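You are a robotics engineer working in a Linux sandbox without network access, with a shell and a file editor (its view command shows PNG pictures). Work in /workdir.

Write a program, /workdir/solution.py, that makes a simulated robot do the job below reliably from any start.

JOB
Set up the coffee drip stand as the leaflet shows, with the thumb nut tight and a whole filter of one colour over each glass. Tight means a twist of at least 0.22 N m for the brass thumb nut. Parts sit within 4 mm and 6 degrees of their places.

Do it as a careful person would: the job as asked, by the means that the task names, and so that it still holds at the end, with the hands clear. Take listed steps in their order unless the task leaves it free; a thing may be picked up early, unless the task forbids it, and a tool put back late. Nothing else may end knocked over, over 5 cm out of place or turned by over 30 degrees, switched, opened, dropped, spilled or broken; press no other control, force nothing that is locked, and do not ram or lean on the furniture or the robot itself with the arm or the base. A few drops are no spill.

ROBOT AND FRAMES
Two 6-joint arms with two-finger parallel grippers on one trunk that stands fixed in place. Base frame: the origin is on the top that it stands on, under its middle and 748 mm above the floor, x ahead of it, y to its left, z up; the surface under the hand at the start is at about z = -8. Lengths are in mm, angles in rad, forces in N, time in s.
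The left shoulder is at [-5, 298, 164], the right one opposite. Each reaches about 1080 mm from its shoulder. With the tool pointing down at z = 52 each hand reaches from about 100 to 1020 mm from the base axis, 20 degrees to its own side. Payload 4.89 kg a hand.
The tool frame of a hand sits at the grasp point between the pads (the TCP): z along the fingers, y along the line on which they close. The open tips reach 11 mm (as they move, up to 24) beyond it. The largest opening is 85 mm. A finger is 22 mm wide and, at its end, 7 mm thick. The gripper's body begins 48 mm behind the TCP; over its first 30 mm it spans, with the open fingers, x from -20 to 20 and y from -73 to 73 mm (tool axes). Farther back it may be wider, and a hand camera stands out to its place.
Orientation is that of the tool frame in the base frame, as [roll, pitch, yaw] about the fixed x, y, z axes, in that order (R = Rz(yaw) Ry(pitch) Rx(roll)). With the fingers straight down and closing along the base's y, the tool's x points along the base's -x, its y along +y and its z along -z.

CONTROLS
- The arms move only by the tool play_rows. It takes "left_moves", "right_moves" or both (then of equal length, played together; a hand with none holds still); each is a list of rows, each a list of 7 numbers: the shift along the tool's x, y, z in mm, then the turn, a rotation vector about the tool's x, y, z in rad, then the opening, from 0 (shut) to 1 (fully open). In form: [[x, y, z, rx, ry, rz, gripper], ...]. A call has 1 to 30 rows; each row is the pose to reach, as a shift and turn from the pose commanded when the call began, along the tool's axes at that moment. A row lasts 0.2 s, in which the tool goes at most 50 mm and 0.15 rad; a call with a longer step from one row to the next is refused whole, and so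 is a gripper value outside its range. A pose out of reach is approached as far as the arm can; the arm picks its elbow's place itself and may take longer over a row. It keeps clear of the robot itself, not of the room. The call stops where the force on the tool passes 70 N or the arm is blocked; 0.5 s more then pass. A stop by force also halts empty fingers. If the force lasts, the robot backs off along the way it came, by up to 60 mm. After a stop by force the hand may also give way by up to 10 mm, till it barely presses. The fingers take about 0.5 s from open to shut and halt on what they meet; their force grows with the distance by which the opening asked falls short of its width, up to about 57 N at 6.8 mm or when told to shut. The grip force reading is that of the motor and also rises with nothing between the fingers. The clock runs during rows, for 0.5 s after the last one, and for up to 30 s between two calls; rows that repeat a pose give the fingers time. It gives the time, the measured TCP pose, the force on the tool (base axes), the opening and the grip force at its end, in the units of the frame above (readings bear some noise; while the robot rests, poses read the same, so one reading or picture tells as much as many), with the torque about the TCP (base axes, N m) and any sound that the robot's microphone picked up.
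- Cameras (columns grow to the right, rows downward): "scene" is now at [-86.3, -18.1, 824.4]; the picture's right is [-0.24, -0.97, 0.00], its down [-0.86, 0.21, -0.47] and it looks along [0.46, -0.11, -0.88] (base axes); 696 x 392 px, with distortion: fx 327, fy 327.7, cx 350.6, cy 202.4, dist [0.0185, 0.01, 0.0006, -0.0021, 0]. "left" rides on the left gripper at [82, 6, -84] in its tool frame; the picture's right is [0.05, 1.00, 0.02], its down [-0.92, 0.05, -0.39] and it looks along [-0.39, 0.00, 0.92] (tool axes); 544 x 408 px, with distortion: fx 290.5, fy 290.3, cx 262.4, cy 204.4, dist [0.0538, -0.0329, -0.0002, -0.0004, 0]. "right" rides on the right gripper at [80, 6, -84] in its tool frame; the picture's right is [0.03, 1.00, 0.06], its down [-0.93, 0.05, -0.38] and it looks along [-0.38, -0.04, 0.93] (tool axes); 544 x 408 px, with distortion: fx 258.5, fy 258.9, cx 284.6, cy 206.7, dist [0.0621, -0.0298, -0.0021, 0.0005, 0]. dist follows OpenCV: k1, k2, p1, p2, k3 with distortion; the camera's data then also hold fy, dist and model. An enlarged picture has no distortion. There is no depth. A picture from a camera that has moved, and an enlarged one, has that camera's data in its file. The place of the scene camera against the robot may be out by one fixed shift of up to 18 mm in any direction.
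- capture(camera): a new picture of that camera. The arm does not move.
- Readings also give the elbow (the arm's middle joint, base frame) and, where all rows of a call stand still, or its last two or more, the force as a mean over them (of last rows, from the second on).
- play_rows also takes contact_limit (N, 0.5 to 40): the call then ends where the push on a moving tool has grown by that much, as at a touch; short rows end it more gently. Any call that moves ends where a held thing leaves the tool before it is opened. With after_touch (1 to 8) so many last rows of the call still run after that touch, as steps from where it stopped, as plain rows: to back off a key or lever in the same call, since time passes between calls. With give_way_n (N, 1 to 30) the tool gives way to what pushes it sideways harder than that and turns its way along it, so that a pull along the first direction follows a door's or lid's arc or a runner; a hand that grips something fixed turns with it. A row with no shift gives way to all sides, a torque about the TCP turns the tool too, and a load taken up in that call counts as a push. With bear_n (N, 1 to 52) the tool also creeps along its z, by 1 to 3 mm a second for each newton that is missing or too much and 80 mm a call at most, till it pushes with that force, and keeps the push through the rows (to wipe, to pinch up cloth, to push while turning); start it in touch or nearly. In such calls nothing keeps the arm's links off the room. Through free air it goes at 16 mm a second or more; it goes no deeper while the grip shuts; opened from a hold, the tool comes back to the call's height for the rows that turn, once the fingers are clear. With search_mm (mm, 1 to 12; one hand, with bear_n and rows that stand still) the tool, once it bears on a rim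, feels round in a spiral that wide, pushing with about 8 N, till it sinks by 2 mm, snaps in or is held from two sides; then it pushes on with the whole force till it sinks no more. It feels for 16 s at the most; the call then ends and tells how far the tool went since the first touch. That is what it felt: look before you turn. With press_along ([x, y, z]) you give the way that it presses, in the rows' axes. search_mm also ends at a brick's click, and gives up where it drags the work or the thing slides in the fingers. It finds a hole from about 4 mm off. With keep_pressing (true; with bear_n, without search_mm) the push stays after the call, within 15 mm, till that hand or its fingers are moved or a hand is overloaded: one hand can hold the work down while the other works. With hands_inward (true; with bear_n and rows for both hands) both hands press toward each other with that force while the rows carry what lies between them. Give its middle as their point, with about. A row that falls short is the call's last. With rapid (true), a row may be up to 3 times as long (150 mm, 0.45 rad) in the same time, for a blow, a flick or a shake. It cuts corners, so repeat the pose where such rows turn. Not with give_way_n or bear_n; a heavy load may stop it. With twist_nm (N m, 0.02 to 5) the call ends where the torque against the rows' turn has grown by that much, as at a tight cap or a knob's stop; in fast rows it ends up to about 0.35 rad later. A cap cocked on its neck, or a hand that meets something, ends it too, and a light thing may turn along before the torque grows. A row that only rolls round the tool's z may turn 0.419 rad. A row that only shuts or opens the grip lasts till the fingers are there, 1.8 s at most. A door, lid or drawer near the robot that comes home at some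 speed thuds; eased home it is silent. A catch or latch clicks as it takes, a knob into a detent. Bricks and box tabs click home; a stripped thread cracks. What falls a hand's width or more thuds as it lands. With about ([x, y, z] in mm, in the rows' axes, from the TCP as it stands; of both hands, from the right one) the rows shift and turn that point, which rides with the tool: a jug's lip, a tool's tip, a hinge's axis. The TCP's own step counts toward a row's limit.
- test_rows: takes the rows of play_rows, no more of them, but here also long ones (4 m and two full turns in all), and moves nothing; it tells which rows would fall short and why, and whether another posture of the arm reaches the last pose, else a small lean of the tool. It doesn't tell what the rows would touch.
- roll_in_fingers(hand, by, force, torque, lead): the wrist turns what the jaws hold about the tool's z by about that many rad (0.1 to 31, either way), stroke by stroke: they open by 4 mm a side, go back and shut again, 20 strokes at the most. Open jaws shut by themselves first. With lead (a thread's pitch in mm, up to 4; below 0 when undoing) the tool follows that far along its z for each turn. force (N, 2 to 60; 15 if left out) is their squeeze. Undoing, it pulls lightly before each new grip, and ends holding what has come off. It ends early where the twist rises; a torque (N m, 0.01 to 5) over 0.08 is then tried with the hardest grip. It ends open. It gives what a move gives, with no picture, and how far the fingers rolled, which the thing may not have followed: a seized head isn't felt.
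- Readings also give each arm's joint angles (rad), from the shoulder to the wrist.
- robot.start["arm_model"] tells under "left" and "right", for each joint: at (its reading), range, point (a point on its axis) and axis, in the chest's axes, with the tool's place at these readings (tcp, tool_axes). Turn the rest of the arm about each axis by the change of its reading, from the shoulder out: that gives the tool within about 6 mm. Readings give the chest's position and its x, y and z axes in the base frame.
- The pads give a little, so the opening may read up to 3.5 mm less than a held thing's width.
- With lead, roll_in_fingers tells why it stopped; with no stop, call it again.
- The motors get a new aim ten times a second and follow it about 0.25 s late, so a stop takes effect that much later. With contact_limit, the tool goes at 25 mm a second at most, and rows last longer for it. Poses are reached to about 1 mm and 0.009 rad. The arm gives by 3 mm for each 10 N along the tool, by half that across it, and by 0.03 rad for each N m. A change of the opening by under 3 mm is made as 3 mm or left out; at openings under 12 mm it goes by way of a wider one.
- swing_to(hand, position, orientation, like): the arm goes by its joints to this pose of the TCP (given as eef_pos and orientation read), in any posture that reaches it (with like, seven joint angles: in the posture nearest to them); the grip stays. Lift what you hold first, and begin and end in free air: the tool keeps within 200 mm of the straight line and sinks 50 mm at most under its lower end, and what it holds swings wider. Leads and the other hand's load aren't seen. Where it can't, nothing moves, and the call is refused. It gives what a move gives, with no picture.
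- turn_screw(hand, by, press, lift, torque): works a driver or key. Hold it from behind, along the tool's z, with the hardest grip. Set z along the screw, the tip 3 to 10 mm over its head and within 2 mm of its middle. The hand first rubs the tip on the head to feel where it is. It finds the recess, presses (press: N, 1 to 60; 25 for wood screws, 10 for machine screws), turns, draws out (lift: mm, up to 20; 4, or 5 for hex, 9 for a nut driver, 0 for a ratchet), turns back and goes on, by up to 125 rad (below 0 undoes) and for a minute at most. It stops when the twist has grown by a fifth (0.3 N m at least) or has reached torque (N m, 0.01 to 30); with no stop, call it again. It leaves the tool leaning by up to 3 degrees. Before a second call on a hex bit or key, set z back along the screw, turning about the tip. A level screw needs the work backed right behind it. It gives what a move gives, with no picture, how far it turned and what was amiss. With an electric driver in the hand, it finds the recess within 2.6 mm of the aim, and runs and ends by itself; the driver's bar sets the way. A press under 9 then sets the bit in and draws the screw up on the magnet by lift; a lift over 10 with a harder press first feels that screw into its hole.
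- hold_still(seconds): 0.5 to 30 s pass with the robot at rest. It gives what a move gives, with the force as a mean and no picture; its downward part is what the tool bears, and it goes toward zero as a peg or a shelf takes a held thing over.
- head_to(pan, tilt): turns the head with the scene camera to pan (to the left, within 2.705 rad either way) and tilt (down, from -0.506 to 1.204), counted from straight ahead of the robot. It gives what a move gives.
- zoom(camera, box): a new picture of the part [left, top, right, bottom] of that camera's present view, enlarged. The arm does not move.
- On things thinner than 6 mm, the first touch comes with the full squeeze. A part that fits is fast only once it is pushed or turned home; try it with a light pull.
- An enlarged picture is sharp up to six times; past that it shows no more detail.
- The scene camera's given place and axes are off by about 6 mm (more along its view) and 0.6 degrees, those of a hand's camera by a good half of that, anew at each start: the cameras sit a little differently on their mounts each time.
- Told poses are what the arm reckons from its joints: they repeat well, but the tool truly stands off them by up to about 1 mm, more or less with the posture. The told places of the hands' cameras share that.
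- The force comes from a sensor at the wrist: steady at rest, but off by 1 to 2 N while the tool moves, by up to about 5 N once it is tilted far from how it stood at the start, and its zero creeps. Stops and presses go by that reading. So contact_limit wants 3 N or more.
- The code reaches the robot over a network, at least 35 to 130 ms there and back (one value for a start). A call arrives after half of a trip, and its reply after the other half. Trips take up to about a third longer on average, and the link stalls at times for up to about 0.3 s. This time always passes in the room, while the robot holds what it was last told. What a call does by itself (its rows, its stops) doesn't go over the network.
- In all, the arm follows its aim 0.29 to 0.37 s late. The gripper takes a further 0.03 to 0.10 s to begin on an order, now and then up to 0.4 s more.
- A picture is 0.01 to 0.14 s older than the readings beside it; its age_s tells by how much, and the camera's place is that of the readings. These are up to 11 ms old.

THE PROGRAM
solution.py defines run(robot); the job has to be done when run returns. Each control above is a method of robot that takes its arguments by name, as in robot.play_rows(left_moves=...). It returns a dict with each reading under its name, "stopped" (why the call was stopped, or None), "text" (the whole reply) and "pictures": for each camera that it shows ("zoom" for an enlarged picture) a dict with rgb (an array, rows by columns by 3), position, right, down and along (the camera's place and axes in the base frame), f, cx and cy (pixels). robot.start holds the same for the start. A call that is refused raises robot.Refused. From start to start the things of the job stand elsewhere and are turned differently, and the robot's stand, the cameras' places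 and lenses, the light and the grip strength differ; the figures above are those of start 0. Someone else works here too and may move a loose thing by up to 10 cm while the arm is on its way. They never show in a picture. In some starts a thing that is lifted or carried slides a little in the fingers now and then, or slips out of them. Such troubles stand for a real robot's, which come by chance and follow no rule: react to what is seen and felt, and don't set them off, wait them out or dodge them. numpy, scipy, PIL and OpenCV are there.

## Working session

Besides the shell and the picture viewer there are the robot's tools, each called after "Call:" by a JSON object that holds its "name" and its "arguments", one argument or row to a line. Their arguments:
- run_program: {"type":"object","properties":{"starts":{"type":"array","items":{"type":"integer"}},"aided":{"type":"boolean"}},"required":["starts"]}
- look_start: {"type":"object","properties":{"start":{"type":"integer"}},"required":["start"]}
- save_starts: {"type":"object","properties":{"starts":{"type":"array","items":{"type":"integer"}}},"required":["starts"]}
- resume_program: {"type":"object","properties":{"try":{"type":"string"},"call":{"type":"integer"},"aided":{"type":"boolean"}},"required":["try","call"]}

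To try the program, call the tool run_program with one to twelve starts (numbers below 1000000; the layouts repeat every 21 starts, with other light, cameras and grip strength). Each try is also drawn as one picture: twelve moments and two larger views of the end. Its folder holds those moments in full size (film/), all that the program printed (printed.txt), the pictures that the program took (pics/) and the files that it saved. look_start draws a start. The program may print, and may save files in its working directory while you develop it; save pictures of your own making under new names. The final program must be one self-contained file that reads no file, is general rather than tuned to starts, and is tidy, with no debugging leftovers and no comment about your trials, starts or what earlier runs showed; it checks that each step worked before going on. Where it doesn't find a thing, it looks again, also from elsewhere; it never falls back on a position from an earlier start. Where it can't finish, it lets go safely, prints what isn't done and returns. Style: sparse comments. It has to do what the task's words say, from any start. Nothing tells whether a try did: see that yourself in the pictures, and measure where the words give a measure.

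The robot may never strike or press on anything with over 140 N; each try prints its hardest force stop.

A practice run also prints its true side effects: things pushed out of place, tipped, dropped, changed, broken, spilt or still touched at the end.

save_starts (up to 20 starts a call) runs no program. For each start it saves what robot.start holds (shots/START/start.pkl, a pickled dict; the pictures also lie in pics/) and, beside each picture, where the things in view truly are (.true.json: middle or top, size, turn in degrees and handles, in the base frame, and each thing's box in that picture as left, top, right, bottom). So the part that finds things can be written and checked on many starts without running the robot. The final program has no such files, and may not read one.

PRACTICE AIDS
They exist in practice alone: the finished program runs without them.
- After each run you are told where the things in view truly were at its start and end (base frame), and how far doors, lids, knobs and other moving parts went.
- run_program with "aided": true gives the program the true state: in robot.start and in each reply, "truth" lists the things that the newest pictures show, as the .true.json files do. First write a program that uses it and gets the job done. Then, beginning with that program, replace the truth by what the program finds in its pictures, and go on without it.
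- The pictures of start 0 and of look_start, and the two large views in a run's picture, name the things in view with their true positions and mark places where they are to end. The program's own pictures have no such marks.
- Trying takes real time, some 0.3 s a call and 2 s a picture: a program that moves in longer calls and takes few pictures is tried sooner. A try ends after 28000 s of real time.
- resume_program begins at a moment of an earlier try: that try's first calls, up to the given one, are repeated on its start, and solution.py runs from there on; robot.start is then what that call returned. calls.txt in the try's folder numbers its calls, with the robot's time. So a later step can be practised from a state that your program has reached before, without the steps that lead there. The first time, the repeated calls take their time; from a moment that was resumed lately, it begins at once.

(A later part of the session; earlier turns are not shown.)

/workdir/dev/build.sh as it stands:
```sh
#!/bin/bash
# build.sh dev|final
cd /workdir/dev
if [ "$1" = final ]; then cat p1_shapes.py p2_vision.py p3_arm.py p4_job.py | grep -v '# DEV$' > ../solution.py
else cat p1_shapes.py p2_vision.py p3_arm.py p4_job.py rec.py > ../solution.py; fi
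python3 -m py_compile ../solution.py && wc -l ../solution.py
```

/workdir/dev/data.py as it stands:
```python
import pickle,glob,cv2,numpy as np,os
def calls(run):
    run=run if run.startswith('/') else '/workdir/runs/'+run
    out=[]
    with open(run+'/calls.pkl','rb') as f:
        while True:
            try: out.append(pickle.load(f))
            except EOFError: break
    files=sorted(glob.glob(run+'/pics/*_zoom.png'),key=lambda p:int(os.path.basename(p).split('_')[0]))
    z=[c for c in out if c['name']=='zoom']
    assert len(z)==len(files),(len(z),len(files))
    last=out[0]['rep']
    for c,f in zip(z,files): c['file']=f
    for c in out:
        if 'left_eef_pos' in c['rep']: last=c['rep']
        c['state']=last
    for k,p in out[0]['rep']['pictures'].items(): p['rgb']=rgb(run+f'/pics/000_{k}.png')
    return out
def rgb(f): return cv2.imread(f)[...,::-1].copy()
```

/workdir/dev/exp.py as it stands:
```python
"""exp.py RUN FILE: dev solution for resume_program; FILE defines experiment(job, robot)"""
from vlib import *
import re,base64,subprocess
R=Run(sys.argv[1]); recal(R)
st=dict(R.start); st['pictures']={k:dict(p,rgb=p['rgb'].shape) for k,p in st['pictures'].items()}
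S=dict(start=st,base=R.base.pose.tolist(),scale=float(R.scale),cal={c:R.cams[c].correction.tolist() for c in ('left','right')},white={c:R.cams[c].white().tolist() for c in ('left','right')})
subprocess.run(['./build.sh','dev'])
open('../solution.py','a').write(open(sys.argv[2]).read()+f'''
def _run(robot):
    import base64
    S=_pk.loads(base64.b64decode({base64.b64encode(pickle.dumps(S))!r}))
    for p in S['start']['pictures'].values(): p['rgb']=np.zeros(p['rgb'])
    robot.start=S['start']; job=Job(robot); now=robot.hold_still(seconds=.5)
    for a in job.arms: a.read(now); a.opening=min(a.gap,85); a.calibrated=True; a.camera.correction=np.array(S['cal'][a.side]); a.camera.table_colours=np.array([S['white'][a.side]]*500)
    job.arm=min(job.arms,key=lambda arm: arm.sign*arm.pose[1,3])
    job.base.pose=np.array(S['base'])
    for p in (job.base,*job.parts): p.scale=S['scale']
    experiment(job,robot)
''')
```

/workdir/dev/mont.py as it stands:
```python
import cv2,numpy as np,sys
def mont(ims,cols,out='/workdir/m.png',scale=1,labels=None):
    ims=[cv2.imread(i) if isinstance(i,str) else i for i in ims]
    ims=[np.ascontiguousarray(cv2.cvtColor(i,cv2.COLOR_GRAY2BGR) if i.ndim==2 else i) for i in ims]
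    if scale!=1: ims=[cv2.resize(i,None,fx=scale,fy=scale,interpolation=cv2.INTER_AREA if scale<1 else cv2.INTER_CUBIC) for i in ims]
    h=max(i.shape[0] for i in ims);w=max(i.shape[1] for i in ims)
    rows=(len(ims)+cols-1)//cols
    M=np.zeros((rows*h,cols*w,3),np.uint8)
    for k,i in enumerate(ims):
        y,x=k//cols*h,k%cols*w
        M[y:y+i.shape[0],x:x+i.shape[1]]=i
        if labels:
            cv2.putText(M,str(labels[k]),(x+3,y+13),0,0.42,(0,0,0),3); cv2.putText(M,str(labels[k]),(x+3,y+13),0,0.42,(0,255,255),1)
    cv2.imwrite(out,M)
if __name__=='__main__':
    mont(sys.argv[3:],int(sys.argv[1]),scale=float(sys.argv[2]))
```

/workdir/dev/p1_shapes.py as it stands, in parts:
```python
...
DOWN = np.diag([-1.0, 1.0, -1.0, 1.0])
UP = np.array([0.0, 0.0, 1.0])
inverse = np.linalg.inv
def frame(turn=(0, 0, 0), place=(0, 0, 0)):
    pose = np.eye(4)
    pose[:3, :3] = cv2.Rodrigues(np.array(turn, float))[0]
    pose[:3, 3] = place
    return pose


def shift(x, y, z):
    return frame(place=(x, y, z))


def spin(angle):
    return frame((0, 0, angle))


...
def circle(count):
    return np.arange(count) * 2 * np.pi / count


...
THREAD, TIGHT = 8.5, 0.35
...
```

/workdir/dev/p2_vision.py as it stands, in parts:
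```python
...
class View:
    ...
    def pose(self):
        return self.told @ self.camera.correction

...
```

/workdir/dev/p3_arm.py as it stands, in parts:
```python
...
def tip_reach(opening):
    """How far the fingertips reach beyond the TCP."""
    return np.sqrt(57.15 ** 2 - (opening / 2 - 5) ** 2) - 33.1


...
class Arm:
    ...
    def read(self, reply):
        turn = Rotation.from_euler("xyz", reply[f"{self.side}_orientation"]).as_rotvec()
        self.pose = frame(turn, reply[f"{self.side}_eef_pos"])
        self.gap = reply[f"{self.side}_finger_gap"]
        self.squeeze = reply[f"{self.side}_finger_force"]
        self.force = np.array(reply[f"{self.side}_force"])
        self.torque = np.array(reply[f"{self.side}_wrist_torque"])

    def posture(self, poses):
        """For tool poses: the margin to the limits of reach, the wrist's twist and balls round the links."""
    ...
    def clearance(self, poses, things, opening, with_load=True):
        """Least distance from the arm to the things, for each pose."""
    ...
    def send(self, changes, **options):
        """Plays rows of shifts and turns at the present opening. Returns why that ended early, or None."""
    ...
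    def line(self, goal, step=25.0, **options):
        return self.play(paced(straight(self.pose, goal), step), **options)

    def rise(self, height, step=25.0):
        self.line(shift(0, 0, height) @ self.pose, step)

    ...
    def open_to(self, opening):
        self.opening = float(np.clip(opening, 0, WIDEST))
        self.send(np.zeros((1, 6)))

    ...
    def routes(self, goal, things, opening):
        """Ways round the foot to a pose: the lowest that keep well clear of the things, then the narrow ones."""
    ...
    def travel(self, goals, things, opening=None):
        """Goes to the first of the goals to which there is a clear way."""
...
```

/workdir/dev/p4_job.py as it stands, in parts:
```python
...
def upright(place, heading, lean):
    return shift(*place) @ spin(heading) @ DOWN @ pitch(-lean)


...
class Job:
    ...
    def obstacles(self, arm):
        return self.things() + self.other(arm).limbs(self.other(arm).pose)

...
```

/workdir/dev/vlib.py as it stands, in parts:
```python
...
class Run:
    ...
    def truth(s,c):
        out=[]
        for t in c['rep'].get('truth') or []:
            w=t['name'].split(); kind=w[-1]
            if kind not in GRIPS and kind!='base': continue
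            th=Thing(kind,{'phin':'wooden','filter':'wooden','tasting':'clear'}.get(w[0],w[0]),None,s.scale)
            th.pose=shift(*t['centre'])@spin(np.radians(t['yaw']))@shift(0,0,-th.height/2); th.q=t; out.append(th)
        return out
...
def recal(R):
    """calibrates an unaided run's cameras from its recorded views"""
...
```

Call:
{"name": "resume_program", "arguments": {
  "try": "026_start421",
  "call": 354,
  "aided": true
}}

```text
start 421: the program ran to its end; ended at 538 s after 21 calls; force stops 0; side effects: phs press green is still touched; picture: runs/028_start421/film.png
truly, at the start (base frame, mm): phin stand base middle [442.0, -184.0, 64.0], turned -79.0 degrees; filter bridge middle [221.0, -195.0, 1.0], turned 28.0 degrees; red phin saucer middle [244.0, 15.0, 9.0], turned 131.0 degrees; red phin chamber middle [241.0, 247.0, 24.0], turned -101.0 degrees; red phin press middle [340.0, 96.0, 12.0], turned -55.0 degrees; red phin lid middle [263.0, 114.0, 13.0], turned -47.0 degrees; tasting glass middle [338.0, 204.0, 37.0], turned -48.0 degrees; green phin saucer middle [363.0, -438.0, 8.0], turned -161.0 degrees; green phin chamber middle [232.0, -501.0, 20.0], turned 169.0 degrees; green phin press middle [331.0, -680.0, 11.0], turned 148.0 degrees; tasting glass middle [417.0, -634.0, 37.0], turned -111.0 degrees; brass thumb nut middle [271.0, 177.0, 7.0], turned 121.0 degrees; yellow t-shirt middle [612.0, 333.0, 41.0], its own corners (two of the hem, then the upper outer ends) [[686.0, 288.0, -4.0], [657.0, 348.0, -5.0], [587.0, 443.0, -5.0], [689.0, 370.0, -5.0]], the middle of its top edge [614.0, 389.0, 66.0], 12% lying open; drip stand leaflet middle [670.0, -83.0, 127.0], turned -81.0 degrees; slate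 parts tray middle [290.0, 133.0, 1.0], turned -90.0 degrees
truly, at the end (base frame, mm): phin stand base middle [442.0, -184.0, 64.0], turned -79.0 degrees; filter bridge middle [442.0, -184.0, 116.0], turned 102.0 degrees; red phin saucer middle [426.0, -105.0, 125.0], turned 109.0 degrees; red phin chamber middle [427.0, -105.0, 150.0], turned -129.0 degrees; red phin press middle [340.0, 96.0, 12.0], turned -55.0 degrees; red phin lid middle [263.0, 114.0, 13.0], turned -47.0 degrees; tasting glass middle [426.0, -106.0, 51.0], turned -81.0 degrees; green phin saucer middle [458.0, -263.0, 125.0], turned -122.0 degrees; green phin chamber middle [459.0, -263.0, 150.0], turned -102.0 degrees; green phin press middle [328.0, -653.0, 14.0], turned 145.0 degrees; tasting glass middle [458.0, -263.0, 51.0], turned -115.0 degrees; brass thumb nut middle [442.0, -184.0, 130.0], turned 96.0 degrees; navy parts tray middle [357.0, -508.0, 2.0], turned -87.0 degrees; teal shorts middle [713.0, -596.0, 28.0], its own corners (two of the hem, then the upper outer ends) [[667.0, -591.0, -4.0], [690.0, -719.0, -4.0], [794.0, -706.0, 0.0], [803.0, -556.0, -4.0]], the middle of its top edge [742.0, -669.0, -4.0], 18% lying open
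```

```bash
cd /workdir; cat runs/028_start421/out.txt
```

```text
start [ 330.3 -682.8   39.9] F [-0.2  0.7  0.8] T [-0.13 -0.01  0.03] [([330.0, -680.0, 11.0], 148.0, 3), ([354.0, -534.0, 1.0], -85.0, 0)]
bear5 [ 330.4 -682.9   39.8] F [-0.6  1.9  6.8] T [-0.06  0.06  0.03] [([330.0, -681.0, 11.0], 148.0, 3), ([355.0, -534.0, 1.0], -85.0, 0)]
None
in5 [ 329.9 -677.2   40.2] F [-0.2 -1.9  2.7] T [-0.16  0.    0.02] [([330.0, -675.0, 11.0], 148.0, 3), ([355.0, -528.0, 1.0], -85.0, 0)]
bear10 [ 329.9 -677.1   40.1] F [-0.9  0.2 11.6] T [-0.08  0.07  0.04] [([330.0, -675.0, 11.0], 148.0, 3), ([355.0, -528.0, 1.0], -85.0, 0)]
None
in10 [ 329.4 -671.7   40. ] F [-1.  -5.5  9.8] T [-0.16  0.03  0.03] [([329.0, -669.0, 11.0], 148.0, 3), ([355.0, -523.0, 1.0], -85.0, 0)]
bear20 [ 329.6 -671.5   39.9] F [-2.6 -2.  21.6] T [-0.07  0.04  0.05] [([329.0, -669.0, 11.0], 147.0, 3), ([355.0, -523.0, 1.0], -85.0, 0)]
None
in20 [ 329.1 -666.4   39.8] F [  0.4 -10.5  19.6] T [-0.23  0.02  0.05] [([329.0, -664.0, 11.0], 147.0, 3), ([355.0, -518.0, 1.0], -85.0, 0)]
bear30 [ 329.  -665.    36.2] F [-0.3 -5.4 25.8] T [-0.21  0.07  0.11] [([329.0, -664.0, 11.0], 147.0, 3), ([355.0, -518.0, 1.0], -85.0, 0)]
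None
in30 [ 328.8 -661.2   33.6] F [ -0.6 -14.8  25.8] T [-0.35  0.09  0.1 ] [([329.0, -661.0, 11.0], 146.0, 3), ([357.0, -515.0, 1.0], -86.0, 0)]
up [ 327.7 -653.6   36.5] F [ 0.3  0.7 -0.2] T [-0.21  0.09  0.03] [([328.0, -653.0, 14.0], 145.0, 3), ([357.0, -508.0, 2.0], -87.0, 1)]
```

```bash
cd /workdir; cat > dev/x1.py <<'E'
def experiment(job, robot):
    arm=job.arms[1]; arm.opening=8.9; helper=job.arms[0]
    for p in job.parts[:8]: p.pose=shift(0,0,-THREAD*(p.kind=='nut'))@p.seat; p.seated=True
    def show(what):
        robot.capture(camera='right')
        print(what, arm.pose[:3,3].round(1), 'F',arm.force,'T',arm.torque, helper.force,[(robot.truth[n]['centre'],robot.truth[n]['yaw'],robot.truth[n]['tilt']) for n in ('green phin press','navy parts tray') if n in robot.truth])
    show('start')
    home=arm.pose
    inward=np.array([-.1,1,0])
    poses=np.array([upright((340,-430,0),h,l)@shift(0,0,-tip_reach(30)) for l in (0,.2,-.2,.4,-.4) for h in circle(24)])
    ob=job.obstacles(helper)
    m=np.minimum(helper.posture(poses)[0],helper.posture(shift(0,0,40)@poses)[0]); g=helper.clearance(poses,ob,30)
    print(m.round(),g.round())
    p=poses[(m>3)&(g>10)][0]
    helper.travel([shift(0,0,30)@p],ob,30)
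    helper.line(shift(0,0,-10)@p,4,contact_limit=5); print(helper.pose)
    helper.send(np.zeros((8,6)),bear_n=30,keep_pressing=True,press_along=list(-helper.pose[2,:3])); show('held')
    for d in (3,6,9,12,15,18,21,24,27,30):
        arm.line(shift(*inward*d)@home,2); show(f'in{d}')
    arm.line(shift(0,0,15)@arm.pose,4,contact_limit=8); show('up')
    helper.rise(60)
E
cd dev; python3 exp.py 026_start421 x1.py
```

```text
1461 ../solution.py
```

Call:
{"name": "resume_program", "arguments": {
  "try": "026_start421",
  "call": 354,
  "aided": true
}}

```text
start 421: the program ran to its end; ended at 519 s after 2 calls; force stops 0; side effects: phs press green is still touched; picture: runs/029_start421/film.png
truly, at the start (base frame, mm): phin stand base middle [442.0, -184.0, 64.0], turned -79.0 degrees; filter bridge middle [221.0, -195.0, 1.0], turned 28.0 degrees; red phin saucer middle [244.0, 15.0, 9.0], turned 131.0 degrees; red phin chamber middle [241.0, 247.0, 24.0], turned -101.0 degrees; red phin press middle [340.0, 96.0, 12.0], turned -55.0 degrees; red phin lid middle [263.0, 114.0, 13.0], turned -47.0 degrees; tasting glass middle [338.0, 204.0, 37.0], turned -48.0 degrees; green phin saucer middle [363.0, -438.0, 8.0], turned -161.0 degrees; green phin chamber middle [232.0, -501.0, 20.0], turned 169.0 degrees; green phin press middle [331.0, -680.0, 11.0], turned 148.0 degrees; tasting glass middle [417.0, -634.0, 37.0], turned -111.0 degrees; brass thumb nut middle [271.0, 177.0, 7.0], turned 121.0 degrees; yellow t-shirt middle [612.0, 333.0, 41.0], its own corners (two of the hem, then the upper outer ends) [[686.0, 288.0, -4.0], [657.0, 348.0, -5.0], [587.0, 443.0, -5.0], [689.0, 370.0, -5.0]], the middle of its top edge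 [614.0, 389.0, 66.0], 12% lying open; drip stand leaflet middle [670.0, -83.0, 127.0], turned -81.0 degrees; slate parts tray middle [290.0, 133.0, 1.0], turned -90.0 degrees
truly, at the end (base frame, mm): phin stand base middle [442.0, -184.0, 64.0], turned -79.0 degrees; filter bridge middle [442.0, -184.0, 116.0], turned 102.0 degrees; red phin saucer middle [426.0, -105.0, 125.0], turned 109.0 degrees; red phin chamber middle [427.0, -105.0, 150.0], turned -129.0 degrees; red phin press middle [340.0, 96.0, 12.0], turned -55.0 degrees; red phin lid middle [263.0, 114.0, 13.0], turned -47.0 degrees; tasting glass middle [426.0, -106.0, 51.0], turned -81.0 degrees; green phin saucer middle [458.0, -263.0, 125.0], turned -122.0 degrees; green phin chamber middle [459.0, -263.0, 150.0], turned -102.0 degrees; green phin press middle [330.0, -680.0, 11.0], turned 148.0 degrees; tasting glass middle [458.0, -263.0, 51.0], turned -115.0 degrees; brass thumb nut middle [442.0, -184.0, 130.0], turned 96.0 degrees; navy parts tray middle [354.0, -534.0, 1.0], turned -85.0 degrees; teal shorts middle [713.0, -596.0, 28.0], its own corners (two of the hem, then the upper outer ends) [[667.0, -591.0, -4.0], [690.0, -719.0, -4.0], [794.0, -706.0, 0.0], [803.0, -556.0, -4.0]], the middle of its top edge [742.0, -669.0, -4.0], 18% lying open
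CRASH
```

```bash
cd /workdir; cat runs/029_start421/out.txt
```

```text
start [ 330.3 -682.8   39.9] F [-0.2  0.7  0.8] T [-0.13 -0.01  0.03] [ 1.1 -0.6  0.2] [([330.0, -680.0, 11.0], 148.0, 3), ([354.0, -534.0, 1.0], -85.0, 0)]
[  -3.   -3.   -3.   -3.   -3.   -3.   -3.   -3.  -19.   -3.   -3.   -3.
   -3.   -3.   -3.   -3.   -3.   -3.   -3.   -3.   -3.   -3.   -3.   -3.
   14.    0.  -14.  -28.  -40.  -50.  -56.  -59.  -58.  -54.  -46.  -35.
  -22.   -7.    8.   21.   34.   43.   50.   52.   51.   46.   38.   27.
  -22.   -7.    8.   21.   34.   43.   25.   -3.  -18.    9.   36.   27.
   14.    0.  -14.  -28.  -40.  -50.  -56.  -59.  -58.  -54.  -46.  -35.
   29.    1.  -27.  -54.  -78.  -97. -110. -116. -114. -106.  -90.  -69.
  -43.  -14.   16.   43.   67.   85.   97.  102.  100.   90.   74.   54.
  -43.  -14.   16.   43.   67.   53.   25.   -3.  -18.    9.   37.   54.
   29.    1.  -27.  -54.  -78.  -97. -110. -116. -114. -106.  -90.  -69.] [ -52.  -52.  -52.  -52.  -52.  -52.  -52.  -52.  -52.  -52.  -52.  -52.
  -52.  -52.  -52.  -52.  -52.  -52.  -52.  -52.  -52.  -52.  -52.  -52.
  -96.  -98.  -95.  -87.  -76.  -63.  -50.  -38.  -27.  -19.  -12.   -7.
   -5.   -5.   -6.  -10.  -15.  -23.  -32.  -42.  -54.  -66.  -78.  -88.
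  -12.   -5.   -6.  -10.  -15.  -23.  -32.  -42.  -54.  -66.  -78.  -88.
  -96.  -98.  -95.  -87.  -76.  -63.  -50.  -38.  -27.  -19.  -17.  -17.
 -130. -143. -129. -103.  -75.  -49.  -25.   -4.   12.   25.   34.   23.
   13.   26.   17.   13.    7.   -8.  -17.  -31.  -58.  -82.  -99. -107.
   13.   17.   17.   13.    7.   -8.  -17.  -31.  -58.  -82.  -99. -107.
 -130. -143. -129. -103.  -75.  -49.  -25.   -4.   12.   13.   11.   11.]
Traceback (most recent call last):
  File "solution.py", line 1460, in run
    try: _run(Recorder(robot))
         ~~~~^^^^^^^^^^^^^^^^^
  File "solution.py", line 1493, in _run
    experiment(job,robot)
    ~~~~~~~~~~^^^^^^^^^^^
  File "solution.py", line 1476, in experiment
    helper.travel([shift(0,0,30)@p],ob,30)
    ~~~~~~~~~~~~~^^^^^^^^^^^^^^^^^^^^^^^^^
  File "solution.py", line 866, in travel
    raise NoWay(f"there is no clear way for the {self.side} arm")
<run_path>.NoWay: there is no clear way for the left arm
```

```bash
cd /workdir/dev; cat > t_c.py <<'E'
from vlib import *
exec(open('p4_job.py').read())
R=Run('026_start421'); recal(R)
job=Job(R); now=R.C[354]['rep']
for a in job.arms: a.read(now)
job.base.pose=R.base.pose
for p in (job.base,*job.parts): p.scale=R.scale
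for p in job.parts[:8]: p.pose=shift(0,0,-THREAD*(p.kind=='nut'))@p.seat; p.seated=True
helper,arm=job.arms; job.arm=arm
print(arm.pose, arm.posture(arm.pose[None])[2], now['right_elbow'], helper.foot)
for spot in ((340,-430,0),(390,-410,0),(300,-410,0)):
    opts=[(h,l) for l in (0,.2,-.2,.4,-.4,.6) for h in circle(24)]
    poses=np.array([upright(spot,h,l)@shift(0,0,-tip_reach(30)) for h,l in opts])
    ob=job.obstacles(helper)
    m=np.minimum(helper.posture(poses)[0],helper.posture(shift(0,0,40)@poses)[0]); g=helper.clearance(poses,ob,30)
    for l in (0,.2,.4,.6):
        k=max((k for k in range(len(opts)) if opts[k][1]==l),key=lambda k:min(m[k],g[k]))
        print(spot,np.round(opts[k],2),m[k].round(),[(o.kind,helper.clearance(poses[k:k+1],[o],30)[0].round()) for o in ob if helper.clearance(poses[k:k+1],[o],30)[0]<60], len(list(helper.routes(shift(0,0,30)@poses[k],ob,85))))
E
python3 t_c.py
```

```text
[[  -0.26    0.96   -0.    330.4 ]
 [   0.96    0.26    0.09 -683.  ]
 [   0.08    0.02   -1.     40.  ]
 [   0.      0.      0.      1.  ]] [[[ 291.05 -612.59  289.11]
  [ 168.39 -666.55  289.11]
  [ 148.03 -620.26  349.03]
  [ 127.67 -573.97  408.94]
  [  97.13 -504.54  498.81]
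  [  66.59 -435.11  588.68]
  [ 189.25 -381.15  588.68]
  [ 182.56 -365.95  164.  ]]] [72.9, -431.9, 588.9] [ 59.9 420.1 164. ]
(340, -430, 0) [0. 0.] -3.0 [('trunk', np.float64(32.0)), ('chamber', np.float64(34.0)), ('link', np.float64(-52.0))] 1
(340, -430, 0) [3.67 0.2 ] 8.0 [('trunk', np.float64(54.0)), ('bridge', np.float64(50.0)), ('saucer', np.float64(54.0)), ('chamber', np.float64(53.0)), ('chamber', np.float64(27.0)), ('link', np.float64(-6.0))] 0
(340, -430, 0) [3.67 0.4 ] 16.0 [('base', np.float64(57.0)), ('glass', np.float64(51.0)), ('bridge', np.float64(43.0)), ('nut', np.float64(58.0)), ('saucer', np.float64(51.0)), ('chamber', np.float64(36.0)), ('chamber', np.float64(17.0)), ('link', np.float64(38.0))] 0
(340, -430, 0) [3.93 0.6 ] 58.0 [('base', np.float64(17.0)), ('glass', np.float64(19.0)), ('bridge', np.float64(26.0)), ('nut', np.float64(24.0)), ('saucer', np.float64(38.0)), ('saucer', np.float64(28.0)), ('chamber', np.float64(8.0)), ('chamber', np.float64(-2.0)), ('link', np.float64(35.0))] 2
(390, -410, 0) [0. 0.] -1.0 [('trunk', np.float64(56.0)), ('base', np.float64(54.0)), ('bridge', np.float64(57.0)), ('chamber', np.float64(56.0)), ('chamber', np.float64(32.0)), ('link', np.float64(-4.0))] 0
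(390, -410, 0) [4.71 0.2 ] 50.0 [('trunk', np.float64(59.0)), ('base', np.float64(52.0)), ('glass', np.float64(28.0)), ('bridge', np.float64(12.0)), ('nut', np.float64(46.0)), ('saucer', np.float64(17.0)), ('chamber', np.float64(37.0)), ('chamber', np.float64(17.0)), ('link', np.float64(15.0))] 2
(390, -410, 0) [3.67 0.4 ] 11.0 [('base', np.float64(48.0)), ('glass', np.float64(40.0)), ('bridge', np.float64(32.0)), ('saucer', np.float64(39.0)), ('chamber', np.float64(39.0)), ('chamber', np.float64(17.0))] 0
(390, -410, 0) [3.67 0.6 ] 13.0 [('base', np.float64(28.0)), ('glass', np.float64(41.0)), ('bridge', np.float64(21.0)), ('nut', np.float64(53.0)), ('saucer', np.float64(22.0)), ('chamber', np.float64(36.0)), ('chamber', np.float64(-3.0))] 0
(300, -410, 0) [0. 0.] 28.0 [('trunk', np.float64(12.0)), ('chamber', np.float64(45.0)), ('link', np.float64(-77.0))] 1
(300, -410, 0) [3.67 0.2 ] 40.0 [('trunk', np.float64(35.0)), ('bridge', np.float64(48.0)), ('saucer', np.float64(52.0)), ('chamber', np.float64(60.0)), ('chamber', np.float64(30.0)), ('link', np.float64(-31.0))] 0
(300, -410, 0) [3.4 0.4] 21.0 [('bridge', np.float64(57.0)), ('chamber', np.float64(46.0)), ('chamber', np.float64(23.0)), ('link', np.float64(2.0))] 0
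(300, -410, 0) [3.4 0.6] 14.0 [('base', np.float64(40.0)), ('bridge', np.float64(53.0)), ('nut', np.float64(56.0)), ('saucer', np.float64(54.0)), ('chamber', np.float64(31.0)), ('chamber', np.float64(17.0)), ('link', np.float64(25.0))] 0
```

```bash
cd /workdir; python3 - <<'E'
s=open('dev/x1.py').read()
a=s.index('    poses=np.array'); b=s.index('    helper.travel')
s=s[:a]+"    ob=job.obstacles(helper); p=upright((390,-410,0),4.71,.2)@shift(0,0,-tip_reach(30))\n"+s[b:]
open('dev/x1.py','w').write(s)
E
cd dev; python3 exp.py 026_start421 x1.py
```

```text
1461 ../solution.py
```

Call:
{"name": "resume_program", "arguments": {
  "try": "026_start421",
  "call": 354,
  "aided": true
}}

```text
start 421: the program ran to its end; ended at 552 s after 32 calls; force stops 0; side effects: phs press green is still touched; picture: runs/030_start421/film.png
truly, at the start (base frame, mm): phin stand base middle [442.0, -184.0, 64.0], turned -79.0 degrees; filter bridge middle [221.0, -195.0, 1.0], turned 28.0 degrees; red phin saucer middle [244.0, 15.0, 9.0], turned 131.0 degrees; red phin chamber middle [241.0, 247.0, 24.0], turned -101.0 degrees; red phin press middle [340.0, 96.0, 12.0], turned -55.0 degrees; red phin lid middle [263.0, 114.0, 13.0], turned -47.0 degrees; tasting glass middle [338.0, 204.0, 37.0], turned -48.0 degrees; green phin saucer middle [363.0, -438.0, 8.0], turned -161.0 degrees; green phin chamber middle [232.0, -501.0, 20.0], turned 169.0 degrees; green phin press middle [331.0, -680.0, 11.0], turned 148.0 degrees; tasting glass middle [417.0, -634.0, 37.0], turned -111.0 degrees; brass thumb nut middle [271.0, 177.0, 7.0], turned 121.0 degrees; yellow t-shirt middle [612.0, 333.0, 41.0], its own corners (two of the hem, then the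 upper outer ends) [[686.0, 288.0, -4.0], [657.0, 348.0, -5.0], [587.0, 443.0, -5.0], [689.0, 370.0, -5.0]], the middle of its top edge [614.0, 389.0, 66.0], 12% lying open; drip stand leaflet middle [670.0, -83.0, 127.0], turned -81.0 degrees; slate parts tray middle [290.0, 133.0, 1.0], turned -90.0 degrees
truly, at the end (base frame, mm): phin stand base middle [441.0, -184.0, 64.0], turned -78.0 degrees; filter bridge middle [441.0, -184.0, 116.0], turned 102.0 degrees; red phin saucer middle [423.0, -106.0, 125.0], turned 107.0 degrees; red phin chamber middle [423.0, -107.0, 150.0], turned -131.0 degrees; tasting glass middle [425.0, -106.0, 51.0], turned -81.0 degrees; green phin saucer middle [457.0, -262.0, 125.0], turned -122.0 degrees; green phin chamber middle [457.0, -261.0, 150.0], turned -100.0 degrees; green phin press middle [330.0, -659.0, 11.0], turned 141.0 degrees; tasting glass middle [457.0, -263.0, 51.0], turned -115.0 degrees; brass thumb nut middle [441.0, -184.0, 130.0], turned 96.0 degrees; navy parts tray middle [355.0, -514.0, 1.0], turned -85.0 degrees; drip stand leaflet middle [552.0, -418.0, 31.0], turned -151.0 degrees; teal shorts middle [715.0, -602.0, 23.0], its own corners (two of the hem, then the upper outer ends) [[668.0, -593.0, -4.0], [691.0, -722.0, -4.0], [795.0, -707.0, -1.0], [804.0, -557.0, -4.0]], the middle of its top edge [742.0, -670.0, -4.0], 17% lying open
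CRASH
```

```bash
cd /workdir; cat runs/030_start421/out.txt
```

```text
start [ 330.3 -682.8   39.9] F [-0.2  0.7  0.8] T [-0.13 -0.01  0.03] [ 1.1 -0.6  0.2] [([330.0, -680.0, 11.0], 148.0, 3), ([354.0, -534.0, 1.0], -85.0, 0)]
[[  -0.00019965    0.99999983   -0.00055239  389.8       ]
 [   0.98026474    0.00008651   -0.19768925 -405.2       ]
 [  -0.19768917   -0.00058096   -0.98026458   44.6       ]
 [   0.            0.            0.            1.        ]]
held [ 330.3 -682.8   39.9] F [-0.2  0.7  0.8] T [-0.13 -0.01  0.03] [ 2.7 -3.1 30.7] [([331.0, -681.0, 11.0], 148.0, 4), ([355.0, -534.0, 1.0], -85.0, 0)]
in3 [ 329.6 -682.7   40. ] F [-0.3 -7.   0.4] T [-0.51  0.19  0.13] [ 2.7 -3.1 30.7] [([329.0, -682.0, 11.0], 147.0, 5), ([355.0, -535.0, 1.0], -85.0, 0)]
in6 [ 330.3 -675.9   39.9] F [-1.2 -5.8 -0.2] T [-0.02 -0.04  0.05] [ 2.7 -3.1 30.7] [([330.0, -673.0, 11.0], 146.0, 5), ([356.0, -527.0, 1.0], -86.0, 0)]
in9 [ 328.8 -674.2   39.7] F [-1.  -3.5  0.1] T [-0.13  0.19  0.06] [ 2.7 -3.1 30.7] [([328.0, -670.0, 11.0], 145.0, 5), ([355.0, -524.0, 1.0], -86.0, 0)]
in12 [ 329.4 -670.2   40.3] F [-2.3 -3.6  0.4] T [-0.15  0.21  0.07] [ 2.7 -3.1 30.7] [([328.0, -665.0, 11.0], 145.0, 5), ([356.0, -519.0, 1.0], -86.0, 0)]
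in15 [ 328.7 -668.9   40.4] F [-2.7 -7.3  0.7] T [0.05 0.01 0.06] [ 2.7 -3.1 30.7] [([327.0, -662.0, 11.0], 144.0, 4), ([356.0, -517.0, 1.0], -86.0, 0)]
in18 [ 328.6 -664.1   40.2] F [-2.7 -4.   1.8] T [-0.29  0.14  0.05] [ 2.7 -3.1 30.7] [([328.0, -661.0, 11.0], 143.0, 4), ([357.0, -516.0, 1.0], -87.0, 0)]
in21 [ 327.7 -661.4   39.9] F [-3.4 -3.4  1.9] T [0.14 0.07 0.02] [ 2.7 -3.1 30.7] [([328.0, -661.0, 11.0], 142.0, 4), ([357.0, -516.0, 1.0], -87.0, 0)]
in24 [ 328.1 -658.6   40. ] F [-2.1 -3.4  0.7] T [-0.36  0.09  0.02] [ 2.7 -3.1 30.7] [([329.0, -660.0, 11.0], 142.0, 4), ([358.0, -516.0, 1.0], -87.0, 0)]
in27 [ 327.7 -655.5   40.1] F [-3.2 -1.   3.3] T [ 0.2   0.03 -0.01] [ 2.7 -3.1 30.7] [([329.0, -660.0, 11.0], 141.0, 4), ([359.0, -516.0, 1.0], -87.0, 0)]
in30 [ 327.6 -653.    40.2] F [-1.6 -5.8  0.9] T [-0.36  0.22 -0.02] [ 2.7 -3.1 30.7] [([330.0, -660.0, 11.0], 141.0, 4), ([360.0, -516.0, 1.0], -87.0, 0)]
up [ 327.7 -652.6   40.4] F [0.  0.  0.4] T [-0.26  0.   -0.01] [ 2.7 -3.1 30.7] [([330.0, -660.0, 11.0], 140.0, 4), ([360.0, -516.0, 1.0], -87.0, 0)]
Traceback (most recent call last):
  File "solution.py", line 1460, in run
    try: _run(Recorder(robot))
         ~~~~^^^^^^^^^^^^^^^^^
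  File "solution.py", line 1489, in _run
    experiment(job,robot)
    ~~~~~~~~~~^^^^^^^^^^^
  File "solution.py", line 1478, in experiment
    helper.rise(60)
    ~~~~~~~~~~~^^^^
  File "solution.py", line 805, in rise
    self.line(shift(0, 0, height) @ self.pose, step)
    ~~~~~~~~~^^^^^^^^^^^^^^^^^^^^^^^^^^^^^^^^^^^^^^^
  File "solution.py", line 802, in line
    return self.play(paced(straight(self.pose, goal), step), **options)
           ~~~~~~~~~^^^^^^^^^^^^^^^^^^^^^^^^^^^^^^^^^^^^^^^^^^^^^^^^^^^
  File "solution.py", line 798, in play
    raise Trouble(f"the {self.side} arm did not get there: {stop or 'it fell short'}")
<run_path>.Trouble: the left arm did not get there: it fell short
```

```bash
cd /workdir; cat > dev/x1.py <<'E'
def experiment(job, robot):
    arm=job.arms[1]; arm.opening=8.9
    def show(what):
        robot.capture(camera='right')
        print(what, arm.pose[:3,3].round(1), 'F',arm.force,'gap',arm.gap,arm.squeeze,[(robot.truth[n]['centre'],robot.truth[n]['yaw'],robot.truth[n]['tilt']) for n in ('green phin press','navy parts tray') if n in robot.truth])
    arm.open_to(30); arm.rise(60)
    show('start')
    inward=np.array([-.087,.996,0]); c=np.array(robot.truth['green phin press']['centre'])*(1,1,0)+(0,0,-1)
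    def stance(opening):
        return shift(*(c+46*inward))@spin(np.arctan2(inward[1],inward[0])-np.pi/2)@DOWN@frame((0.27,0,0))@shift(0,-opening/2,-tip_reach(opening))
    p=stance(58); print(p, arm.posture(p[None])[:2])
    arm.travel([shift(0,0,40)@p],[],58)
    arm.line(shift(0,0,-8)@p,4,contact_limit=5); show('touch')
    arm.send(np.zeros((8,6)),bear_n=30,keep_pressing=True,press_along=list(-arm.pose[2,:3])); show('bear')
    for o in np.arange(54,28,-4):
        ch=inverse(stance(arm.opening))@stance(o); arm.opening=o
        arm.send(np.tile(np.r_[ch[:3,3],0,0,0],(3,1)),bear_n=30,keep_pressing=True,press_along=list(-arm.pose[2,:3])); show(f'shut{o}')
    arm.rise(6); arm.open_to(42); arm.rise(50); show('end')
E
cd dev; python3 exp.py 026_start421 x1.py
```

```text
1461 ../solution.py
```

Call:
{"name": "resume_program", "arguments": {
  "try": "026_start421",
  "call": 354,
  "aided": true
}}

```text
start 421: the program ran to its end; ended at 548 s after 29 calls; force stops 0; side effects: none; picture: runs/031_start421/film.png
truly, at the start (base frame, mm): phin stand base middle [442.0, -184.0, 64.0], turned -79.0 degrees; filter bridge middle [221.0, -195.0, 1.0], turned 28.0 degrees; red phin saucer middle [244.0, 15.0, 9.0], turned 131.0 degrees; red phin chamber middle [241.0, 247.0, 24.0], turned -101.0 degrees; red phin press middle [340.0, 96.0, 12.0], turned -55.0 degrees; red phin lid middle [263.0, 114.0, 13.0], turned -47.0 degrees; tasting glass middle [338.0, 204.0, 37.0], turned -48.0 degrees; green phin saucer middle [363.0, -438.0, 8.0], turned -161.0 degrees; green phin chamber middle [232.0, -501.0, 20.0], turned 169.0 degrees; green phin press middle [331.0, -680.0, 11.0], turned 148.0 degrees; tasting glass middle [417.0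, -634.0, 37.0], turned -111.0 degrees; brass thumb nut middle [271.0, 177.0, 7.0], turned 121.0 degrees; yellow t-shirt middle [612.0, 333.0, 41.0], its own corners (two of the hem, then the upper outer ends) [[686.0, 288.0, -4.0], [657.0, 348.0, -5.0], [587.0, 443.0, -5.0], [689.0, 370.0, -5.0]], the middle of its top edge [614.0, 389.0, 66.0], 12% lying open; drip stand leaflet middle [670.0, -83.0, 127.0], turned -81.0 degrees; slate parts tray middle [290.0, 133.0, 1.0], turned -90.0 degrees
truly, at the end (base frame, mm): phin stand base middle [442.0, -184.0, 64.0], turned -79.0 degrees; filter bridge middle [442.0, -184.0, 116.0], turned 102.0 degrees; red phin saucer middle [426.0, -105.0, 125.0], turned 109.0 degrees; red phin chamber middle [427.0, -105.0, 150.0], turned -129.0 degrees; red phin press middle [340.0, 96.0, 12.0], turned -55.0 degrees; red phin lid middle [263.0, 114.0, 13.0], turned -47.0 degrees; tasting glass middle [426.0, -106.0, 51.0], turned -81.0 degrees; green phin saucer middle [458.0, -263.0, 125.0], turned -122.0 degrees; green phin chamber middle [459.0, -263.0, 150.0], turned -102.0 degrees; green phin press middle [329.0, -651.0, 11.0], turned 144.0 degrees; tasting glass middle [458.0, -263.0, 51.0], turned -115.0 degrees; brass thumb nut middle [442.0, -184.0, 130.0], turned 96.0 degrees; navy parts tray middle [354.0, -506.0, 1.0], turned -85.0 degrees; teal shorts middle [713.0, -596.0, 28.0], its own corners (two of the hem, then the upper outer ends) [[667.0, -591.0, -4.0], [690.0, -719.0, -4.0], [794.0, -706.0, 0.0], [803.0, -556.0, -4.0]], the middle of its top edge [742.0, -669.0, -4.0], 18% lying open
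```

```bash
cd /workdir; cat runs/031_start421/out.txt
```

```text
start [ 330.3 -682.6   99.8] F [ 0.1  0.7 -0.2] gap 29.4 0.0 [([330.0, -681.0, 11.0], 148.0, 5), ([354.0, -534.0, 1.0], -85.0, 0)]
[[  -0.99620673   -0.08386547    0.02321045  327.99452228]
 [  -0.08701806    0.96011506   -0.26571965 -658.04073779]
 [   0.           -0.26673144   -0.9637709    24.821713  ]
 [   0.            0.            0.            1.        ]] (array([38.43538872]), array([1.1262527]))
touch [ 328.1 -658.3   25.9] F [-1.1 -0.3  1.6] gap 58.2 0.1 [([330.0, -681.0, 11.0], 148.0, 5), ([354.0, -534.0, 1.0], -85.0, 0)]
bear [ 328.2 -658.8   11.3] F [-2.   1.  14.9] gap 60.8 9.3 [([330.0, -676.0, 11.0], 148.0, 4), ([355.0, -530.0, 1.0], -85.0, 0)]
shut54 [ 328.7 -660.9   11.2] F [-3.2 -8.  28.2] gap 56.3 13.5 [([330.0, -676.0, 11.0], 148.0, 3), ([355.0, -529.0, 1.0], -85.0, 0)]
shut50 [ 329.  -661.4   12.2] F [ -1.5 -15.9  29.3] gap 52.8 13.0 [([330.0, -675.0, 11.0], 148.0, 3), ([355.0, -528.0, 1.0], -85.0, 0)]
shut46 [ 329.3 -659.5   13.2] F [ -1.9 -15.6  29.3] gap 48.6 13.9 [([330.0, -671.0, 11.0], 148.0, 3), ([355.0, -525.0, 1.0], -85.0, 0)]
shut42 [ 329.1 -656.6   13.8] F [ -1.7 -14.2  29.8] gap 47.7 38.3 [([330.0, -668.0, 11.0], 148.0, 3), ([355.0, -521.0, 1.0], -85.0, 0)]
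shut38 [ 328.9 -654.2   14.8] F [  1.2 -16.3  32.1] gap 45.4 60.0 [([329.0, -665.0, 11.0], 148.0, 3), ([355.0, -518.0, 1.0], -85.0, 0)]
shut34 [ 328.7 -652.    15.9] F [ -0.9 -15.3  31.1] gap 44.2 66.1 [([329.0, -662.0, 11.0], 148.0, 3), ([354.0, -515.0, 1.0], -85.0, 0)]
shut30 [ 328.5 -649.3   16.4] F [  3.6 -15.2  32.9] gap 41.6 68.7 [([329.0, -660.0, 11.0], 148.0, 3), ([354.0, -512.0, 1.0], -85.0, 0)]
end [ 327.1 -641.7   61.1] F [-1.   0.7 -0.2] gap 42.2 0.0 [([329.0, -651.0, 11.0], 144.0, 5), ([354.0, -506.0, 1.0], -85.0, 0)]
```

```bash
cd /workdir; python3 dev/mont.py 4 0.6 $(ls runs/031_start421/pics/*_right.png | tail -11)
```

```text
(no output)
```

View /workdir/m.png

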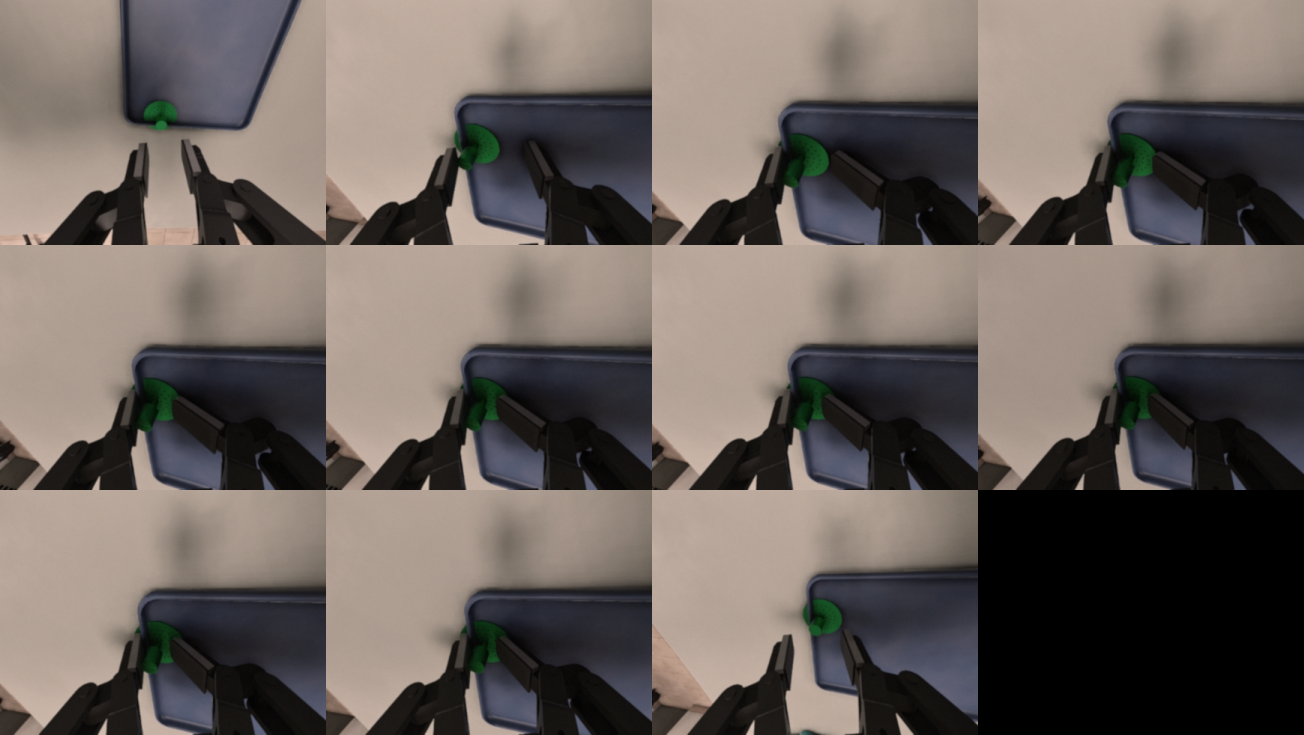

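```bash
cd /workdir; cat > dev/x1.py <<'E'
def experiment(job, robot):
    arm=job.arms[1]; arm.opening=8.9
    def show(what):
        robot.capture(camera='right')
        print(what, arm.pose[:3,3].round(1), 'F',arm.force,arm.torque,'gap',arm.gap,arm.squeeze,[(robot.truth[n]['centre'],robot.truth[n]['yaw'],robot.truth[n]['tilt']) for n in ('green phin press','navy parts tray') if n in robot.truth])
    arm.open_to(30); arm.rise(60)
    show('start')
    inward=np.array([-.087,.996,0]); c=np.array(robot.truth['green phin press']['centre'])*(1,1,0)+(0,0,-1)
    p=shift(*c)@shift(0,0,11)@spin(np.arctan2(inward[1],inward[0])-np.pi/2)@DOWN@frame((-0.087,0,0))@shift(0,0,-tip_reach(13))
    arm.travel([shift(0,0,40)@p],[],30)
    arm.line(p,4,contact_limit=5); arm.open_to(0); show('grip')
    edge=c+23*inward
    for a in (.1,.2,.3,.4,.5,0):
        arm.line(frame(a*np.cross(UP,inward),edge)@shift(*-edge)@p,5); show(f'tilt{a}')
    arm.line(shift(*18*inward)@p,4); show('in')
    arm.rise(12,4); show('up')
E
cd dev; python3 exp.py 026_start421 x1.py
```

```text
1461 ../solution.py
```

Call:
{"name": "resume_program", "arguments": {
  "try": "026_start421",
  "call": 354,
  "aided": true
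}}

```text
start 421: the program ran to its end; ended at 548 s after 28 calls; force stops 0; side effects: phs tray b is still touched; phs press green is still touched; picture: runs/032_start421/film.png
truly, at the start (base frame, mm): phin stand base middle [442.0, -184.0, 64.0], turned -79.0 degrees; filter bridge middle [221.0, -195.0, 1.0], turned 28.0 degrees; red phin saucer middle [244.0, 15.0, 9.0], turned 131.0 degrees; red phin chamber middle [241.0, 247.0, 24.0], turned -101.0 degrees; red phin press middle [340.0, 96.0, 12.0], turned -55.0 degrees; red phin lid middle [263.0, 114.0, 13.0], turned -47.0 degrees; tasting glass middle [338.0, 204.0, 37.0], turned -48.0 degrees; green phin saucer middle [363.0, -438.0, 8.0], turned -161.0 degrees; green phin chamber middle [232.0, -501.0, 20.0], turned 169.0 degrees; green phin press middle [331.0, -680.0, 11.0], turned 148.0 degrees; tasting glass middle [417.0, -634.0, 37.0], turned -111.0 degrees; brass thumb nut middle [271.0, 177.0, 7.0], turned 121.0 degrees; yellow t-shirt middle [612.0, 333.0, 41.0], its own corners (two of the hem, then the upper outer ends) [[686.0, 288.0, -4.0], [657.0, 348.0, -5.0], [587.0, 443.0, -5.0], [689.0, 370.0, -5.0]], the middle of its top edge [614.0, 389.0, 66.0], 12% lying open; drip stand leaflet middle [670.0, -83.0, 127.0], turned -81.0 degrees; slate parts tray middle [290.0, 133.0, 1.0], turned -90.0 degrees
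truly, at the end (base frame, mm): phin stand base middle [442.0, -184.0, 64.0], turned -79.0 degrees; filter bridge middle [442.0, -184.0, 116.0], turned 102.0 degrees; red phin saucer middle [426.0, -105.0, 125.0], turned 109.0 degrees; red phin chamber middle [427.0, -105.0, 150.0], turned -129.0 degrees; red phin press middle [340.0, 96.0, 12.0], turned -55.0 degrees; red phin lid middle [263.0, 114.0, 13.0], turned -47.0 degrees; tasting glass middle [426.0, -106.0, 51.0], turned -81.0 degrees; green phin saucer middle [458.0, -263.0, 125.0], turned -122.0 degrees; green phin chamber middle [459.0, -263.0, 150.0], turned -102.0 degrees; green phin press middle [328.0, -663.0, 26.0], turned 149.0 degrees; tasting glass middle [458.0, -263.0, 51.0], turned -115.0 degrees; brass thumb nut middle [442.0, -184.0, 130.0], turned 96.0 degrees; navy parts tray middle [350.0, -515.0, 23.0], turned -84.0 degrees; teal shorts middle [713.0, -596.0, 28.0], its own corners (two of the hem, then the upper outer ends) [[667.0, -591.0, -4.0], [690.0, -719.0, -4.0], [794.0, -706.0, 0.0], [803.0, -556.0, -4.0]], the middle of its top edge [742.0, -669.0, -4.0], 18% lying open
```

```bash
cd /workdir; cat runs/032_start421/out.txt; python3 dev/mont.py 4 0.6 $(ls runs/032_start421/pics/*_right.png | tail -9)
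```

```text
start [ 330.3 -682.6   99.8] F [ 0.1  0.7 -0.2] [-0.1   0.04  0.  ] gap 29.4 0.0 [([330.0, -681.0, 11.0], 148.0, 5), ([354.0, -534.0, 1.0], -85.0, 0)]
grip [ 330.3 -683.3   33.9] F [0.2 2.3 1.6] [-0.58  0.08  0.01] gap 12.8 86.6 [([330.0, -681.0, 11.0], 149.0, 5), ([353.0, -534.0, 4.0], -84.0, 1)]
tilt0.1 [ 329.8 -679.4   37. ] F [ 0.  -0.7  2. ] [0.75 0.19 0.02] gap 12.8 86.8 [([330.0, -679.0, 14.0], 149.0, 2), ([352.0, -532.0, 2.0], -84.0, 1)]
tilt0.2 [ 329.2 -675.8   38.5] F [-0.2 -2.2  3.7] [1.25 0.14 0.04] gap 14.1 86.7 [([329.0, -677.0, 17.0], 149.0, 2), ([352.0, -531.0, 4.0], -84.0, 1)]
tilt0.3 [ 329.9 -671.2   39.3] F [-0.1 -1.7  4.3] [1.2  0.04 0.01] gap 15.7 86.9 [([330.0, -674.0, 18.0], 149.0, 1), ([352.0, -528.0, 4.0], -84.0, 1)]
tilt0.4 [ 328.5 -667.6   40.5] F [-0.9 -0.7  3.4] [ 1.22 -0.04  0.01] gap 16.3 86.5 [([329.0, -672.0, 21.0], 149.0, 1), ([352.0, -526.0, 6.0], -84.0, 2)]
tilt0.5 [ 328.1 -663.    40.8] F [-1.  -1.9  4. ] [ 1.18 -0.09  0.06] gap 17.3 86.6 [([329.0, -668.0, 22.0], 149.0, 1), ([352.0, -522.0, 6.0], -84.0, 2)]
tilt0 [ 330.6 -683.8   34.1] F [-0.1  1.2 -2. ] [-0.61  0.06  0.  ] gap 12.5 86.6 [([331.0, -682.0, 14.0], 149.0, 3), ([352.0, -535.0, 2.0], -83.0, 0)]
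in [ 328.5 -664.3   35. ] F [ 0.1  0.9 -2.6] [-0.54  0.08  0.01] gap 12.8 86.6 [([328.0, -663.0, 14.0], 149.0, 6), ([351.0, -515.0, 9.0], -84.0, 2)]
up [ 328.6 -664.8   47.1] F [ 0.2  1.  -2.6] [-0.41  0.08  0.01] gap 12.8 86.9 [([328.0, -663.0, 26.0], 149.0, 6), ([350.0, -515.0, 23.0], -84.0, 2)]
```

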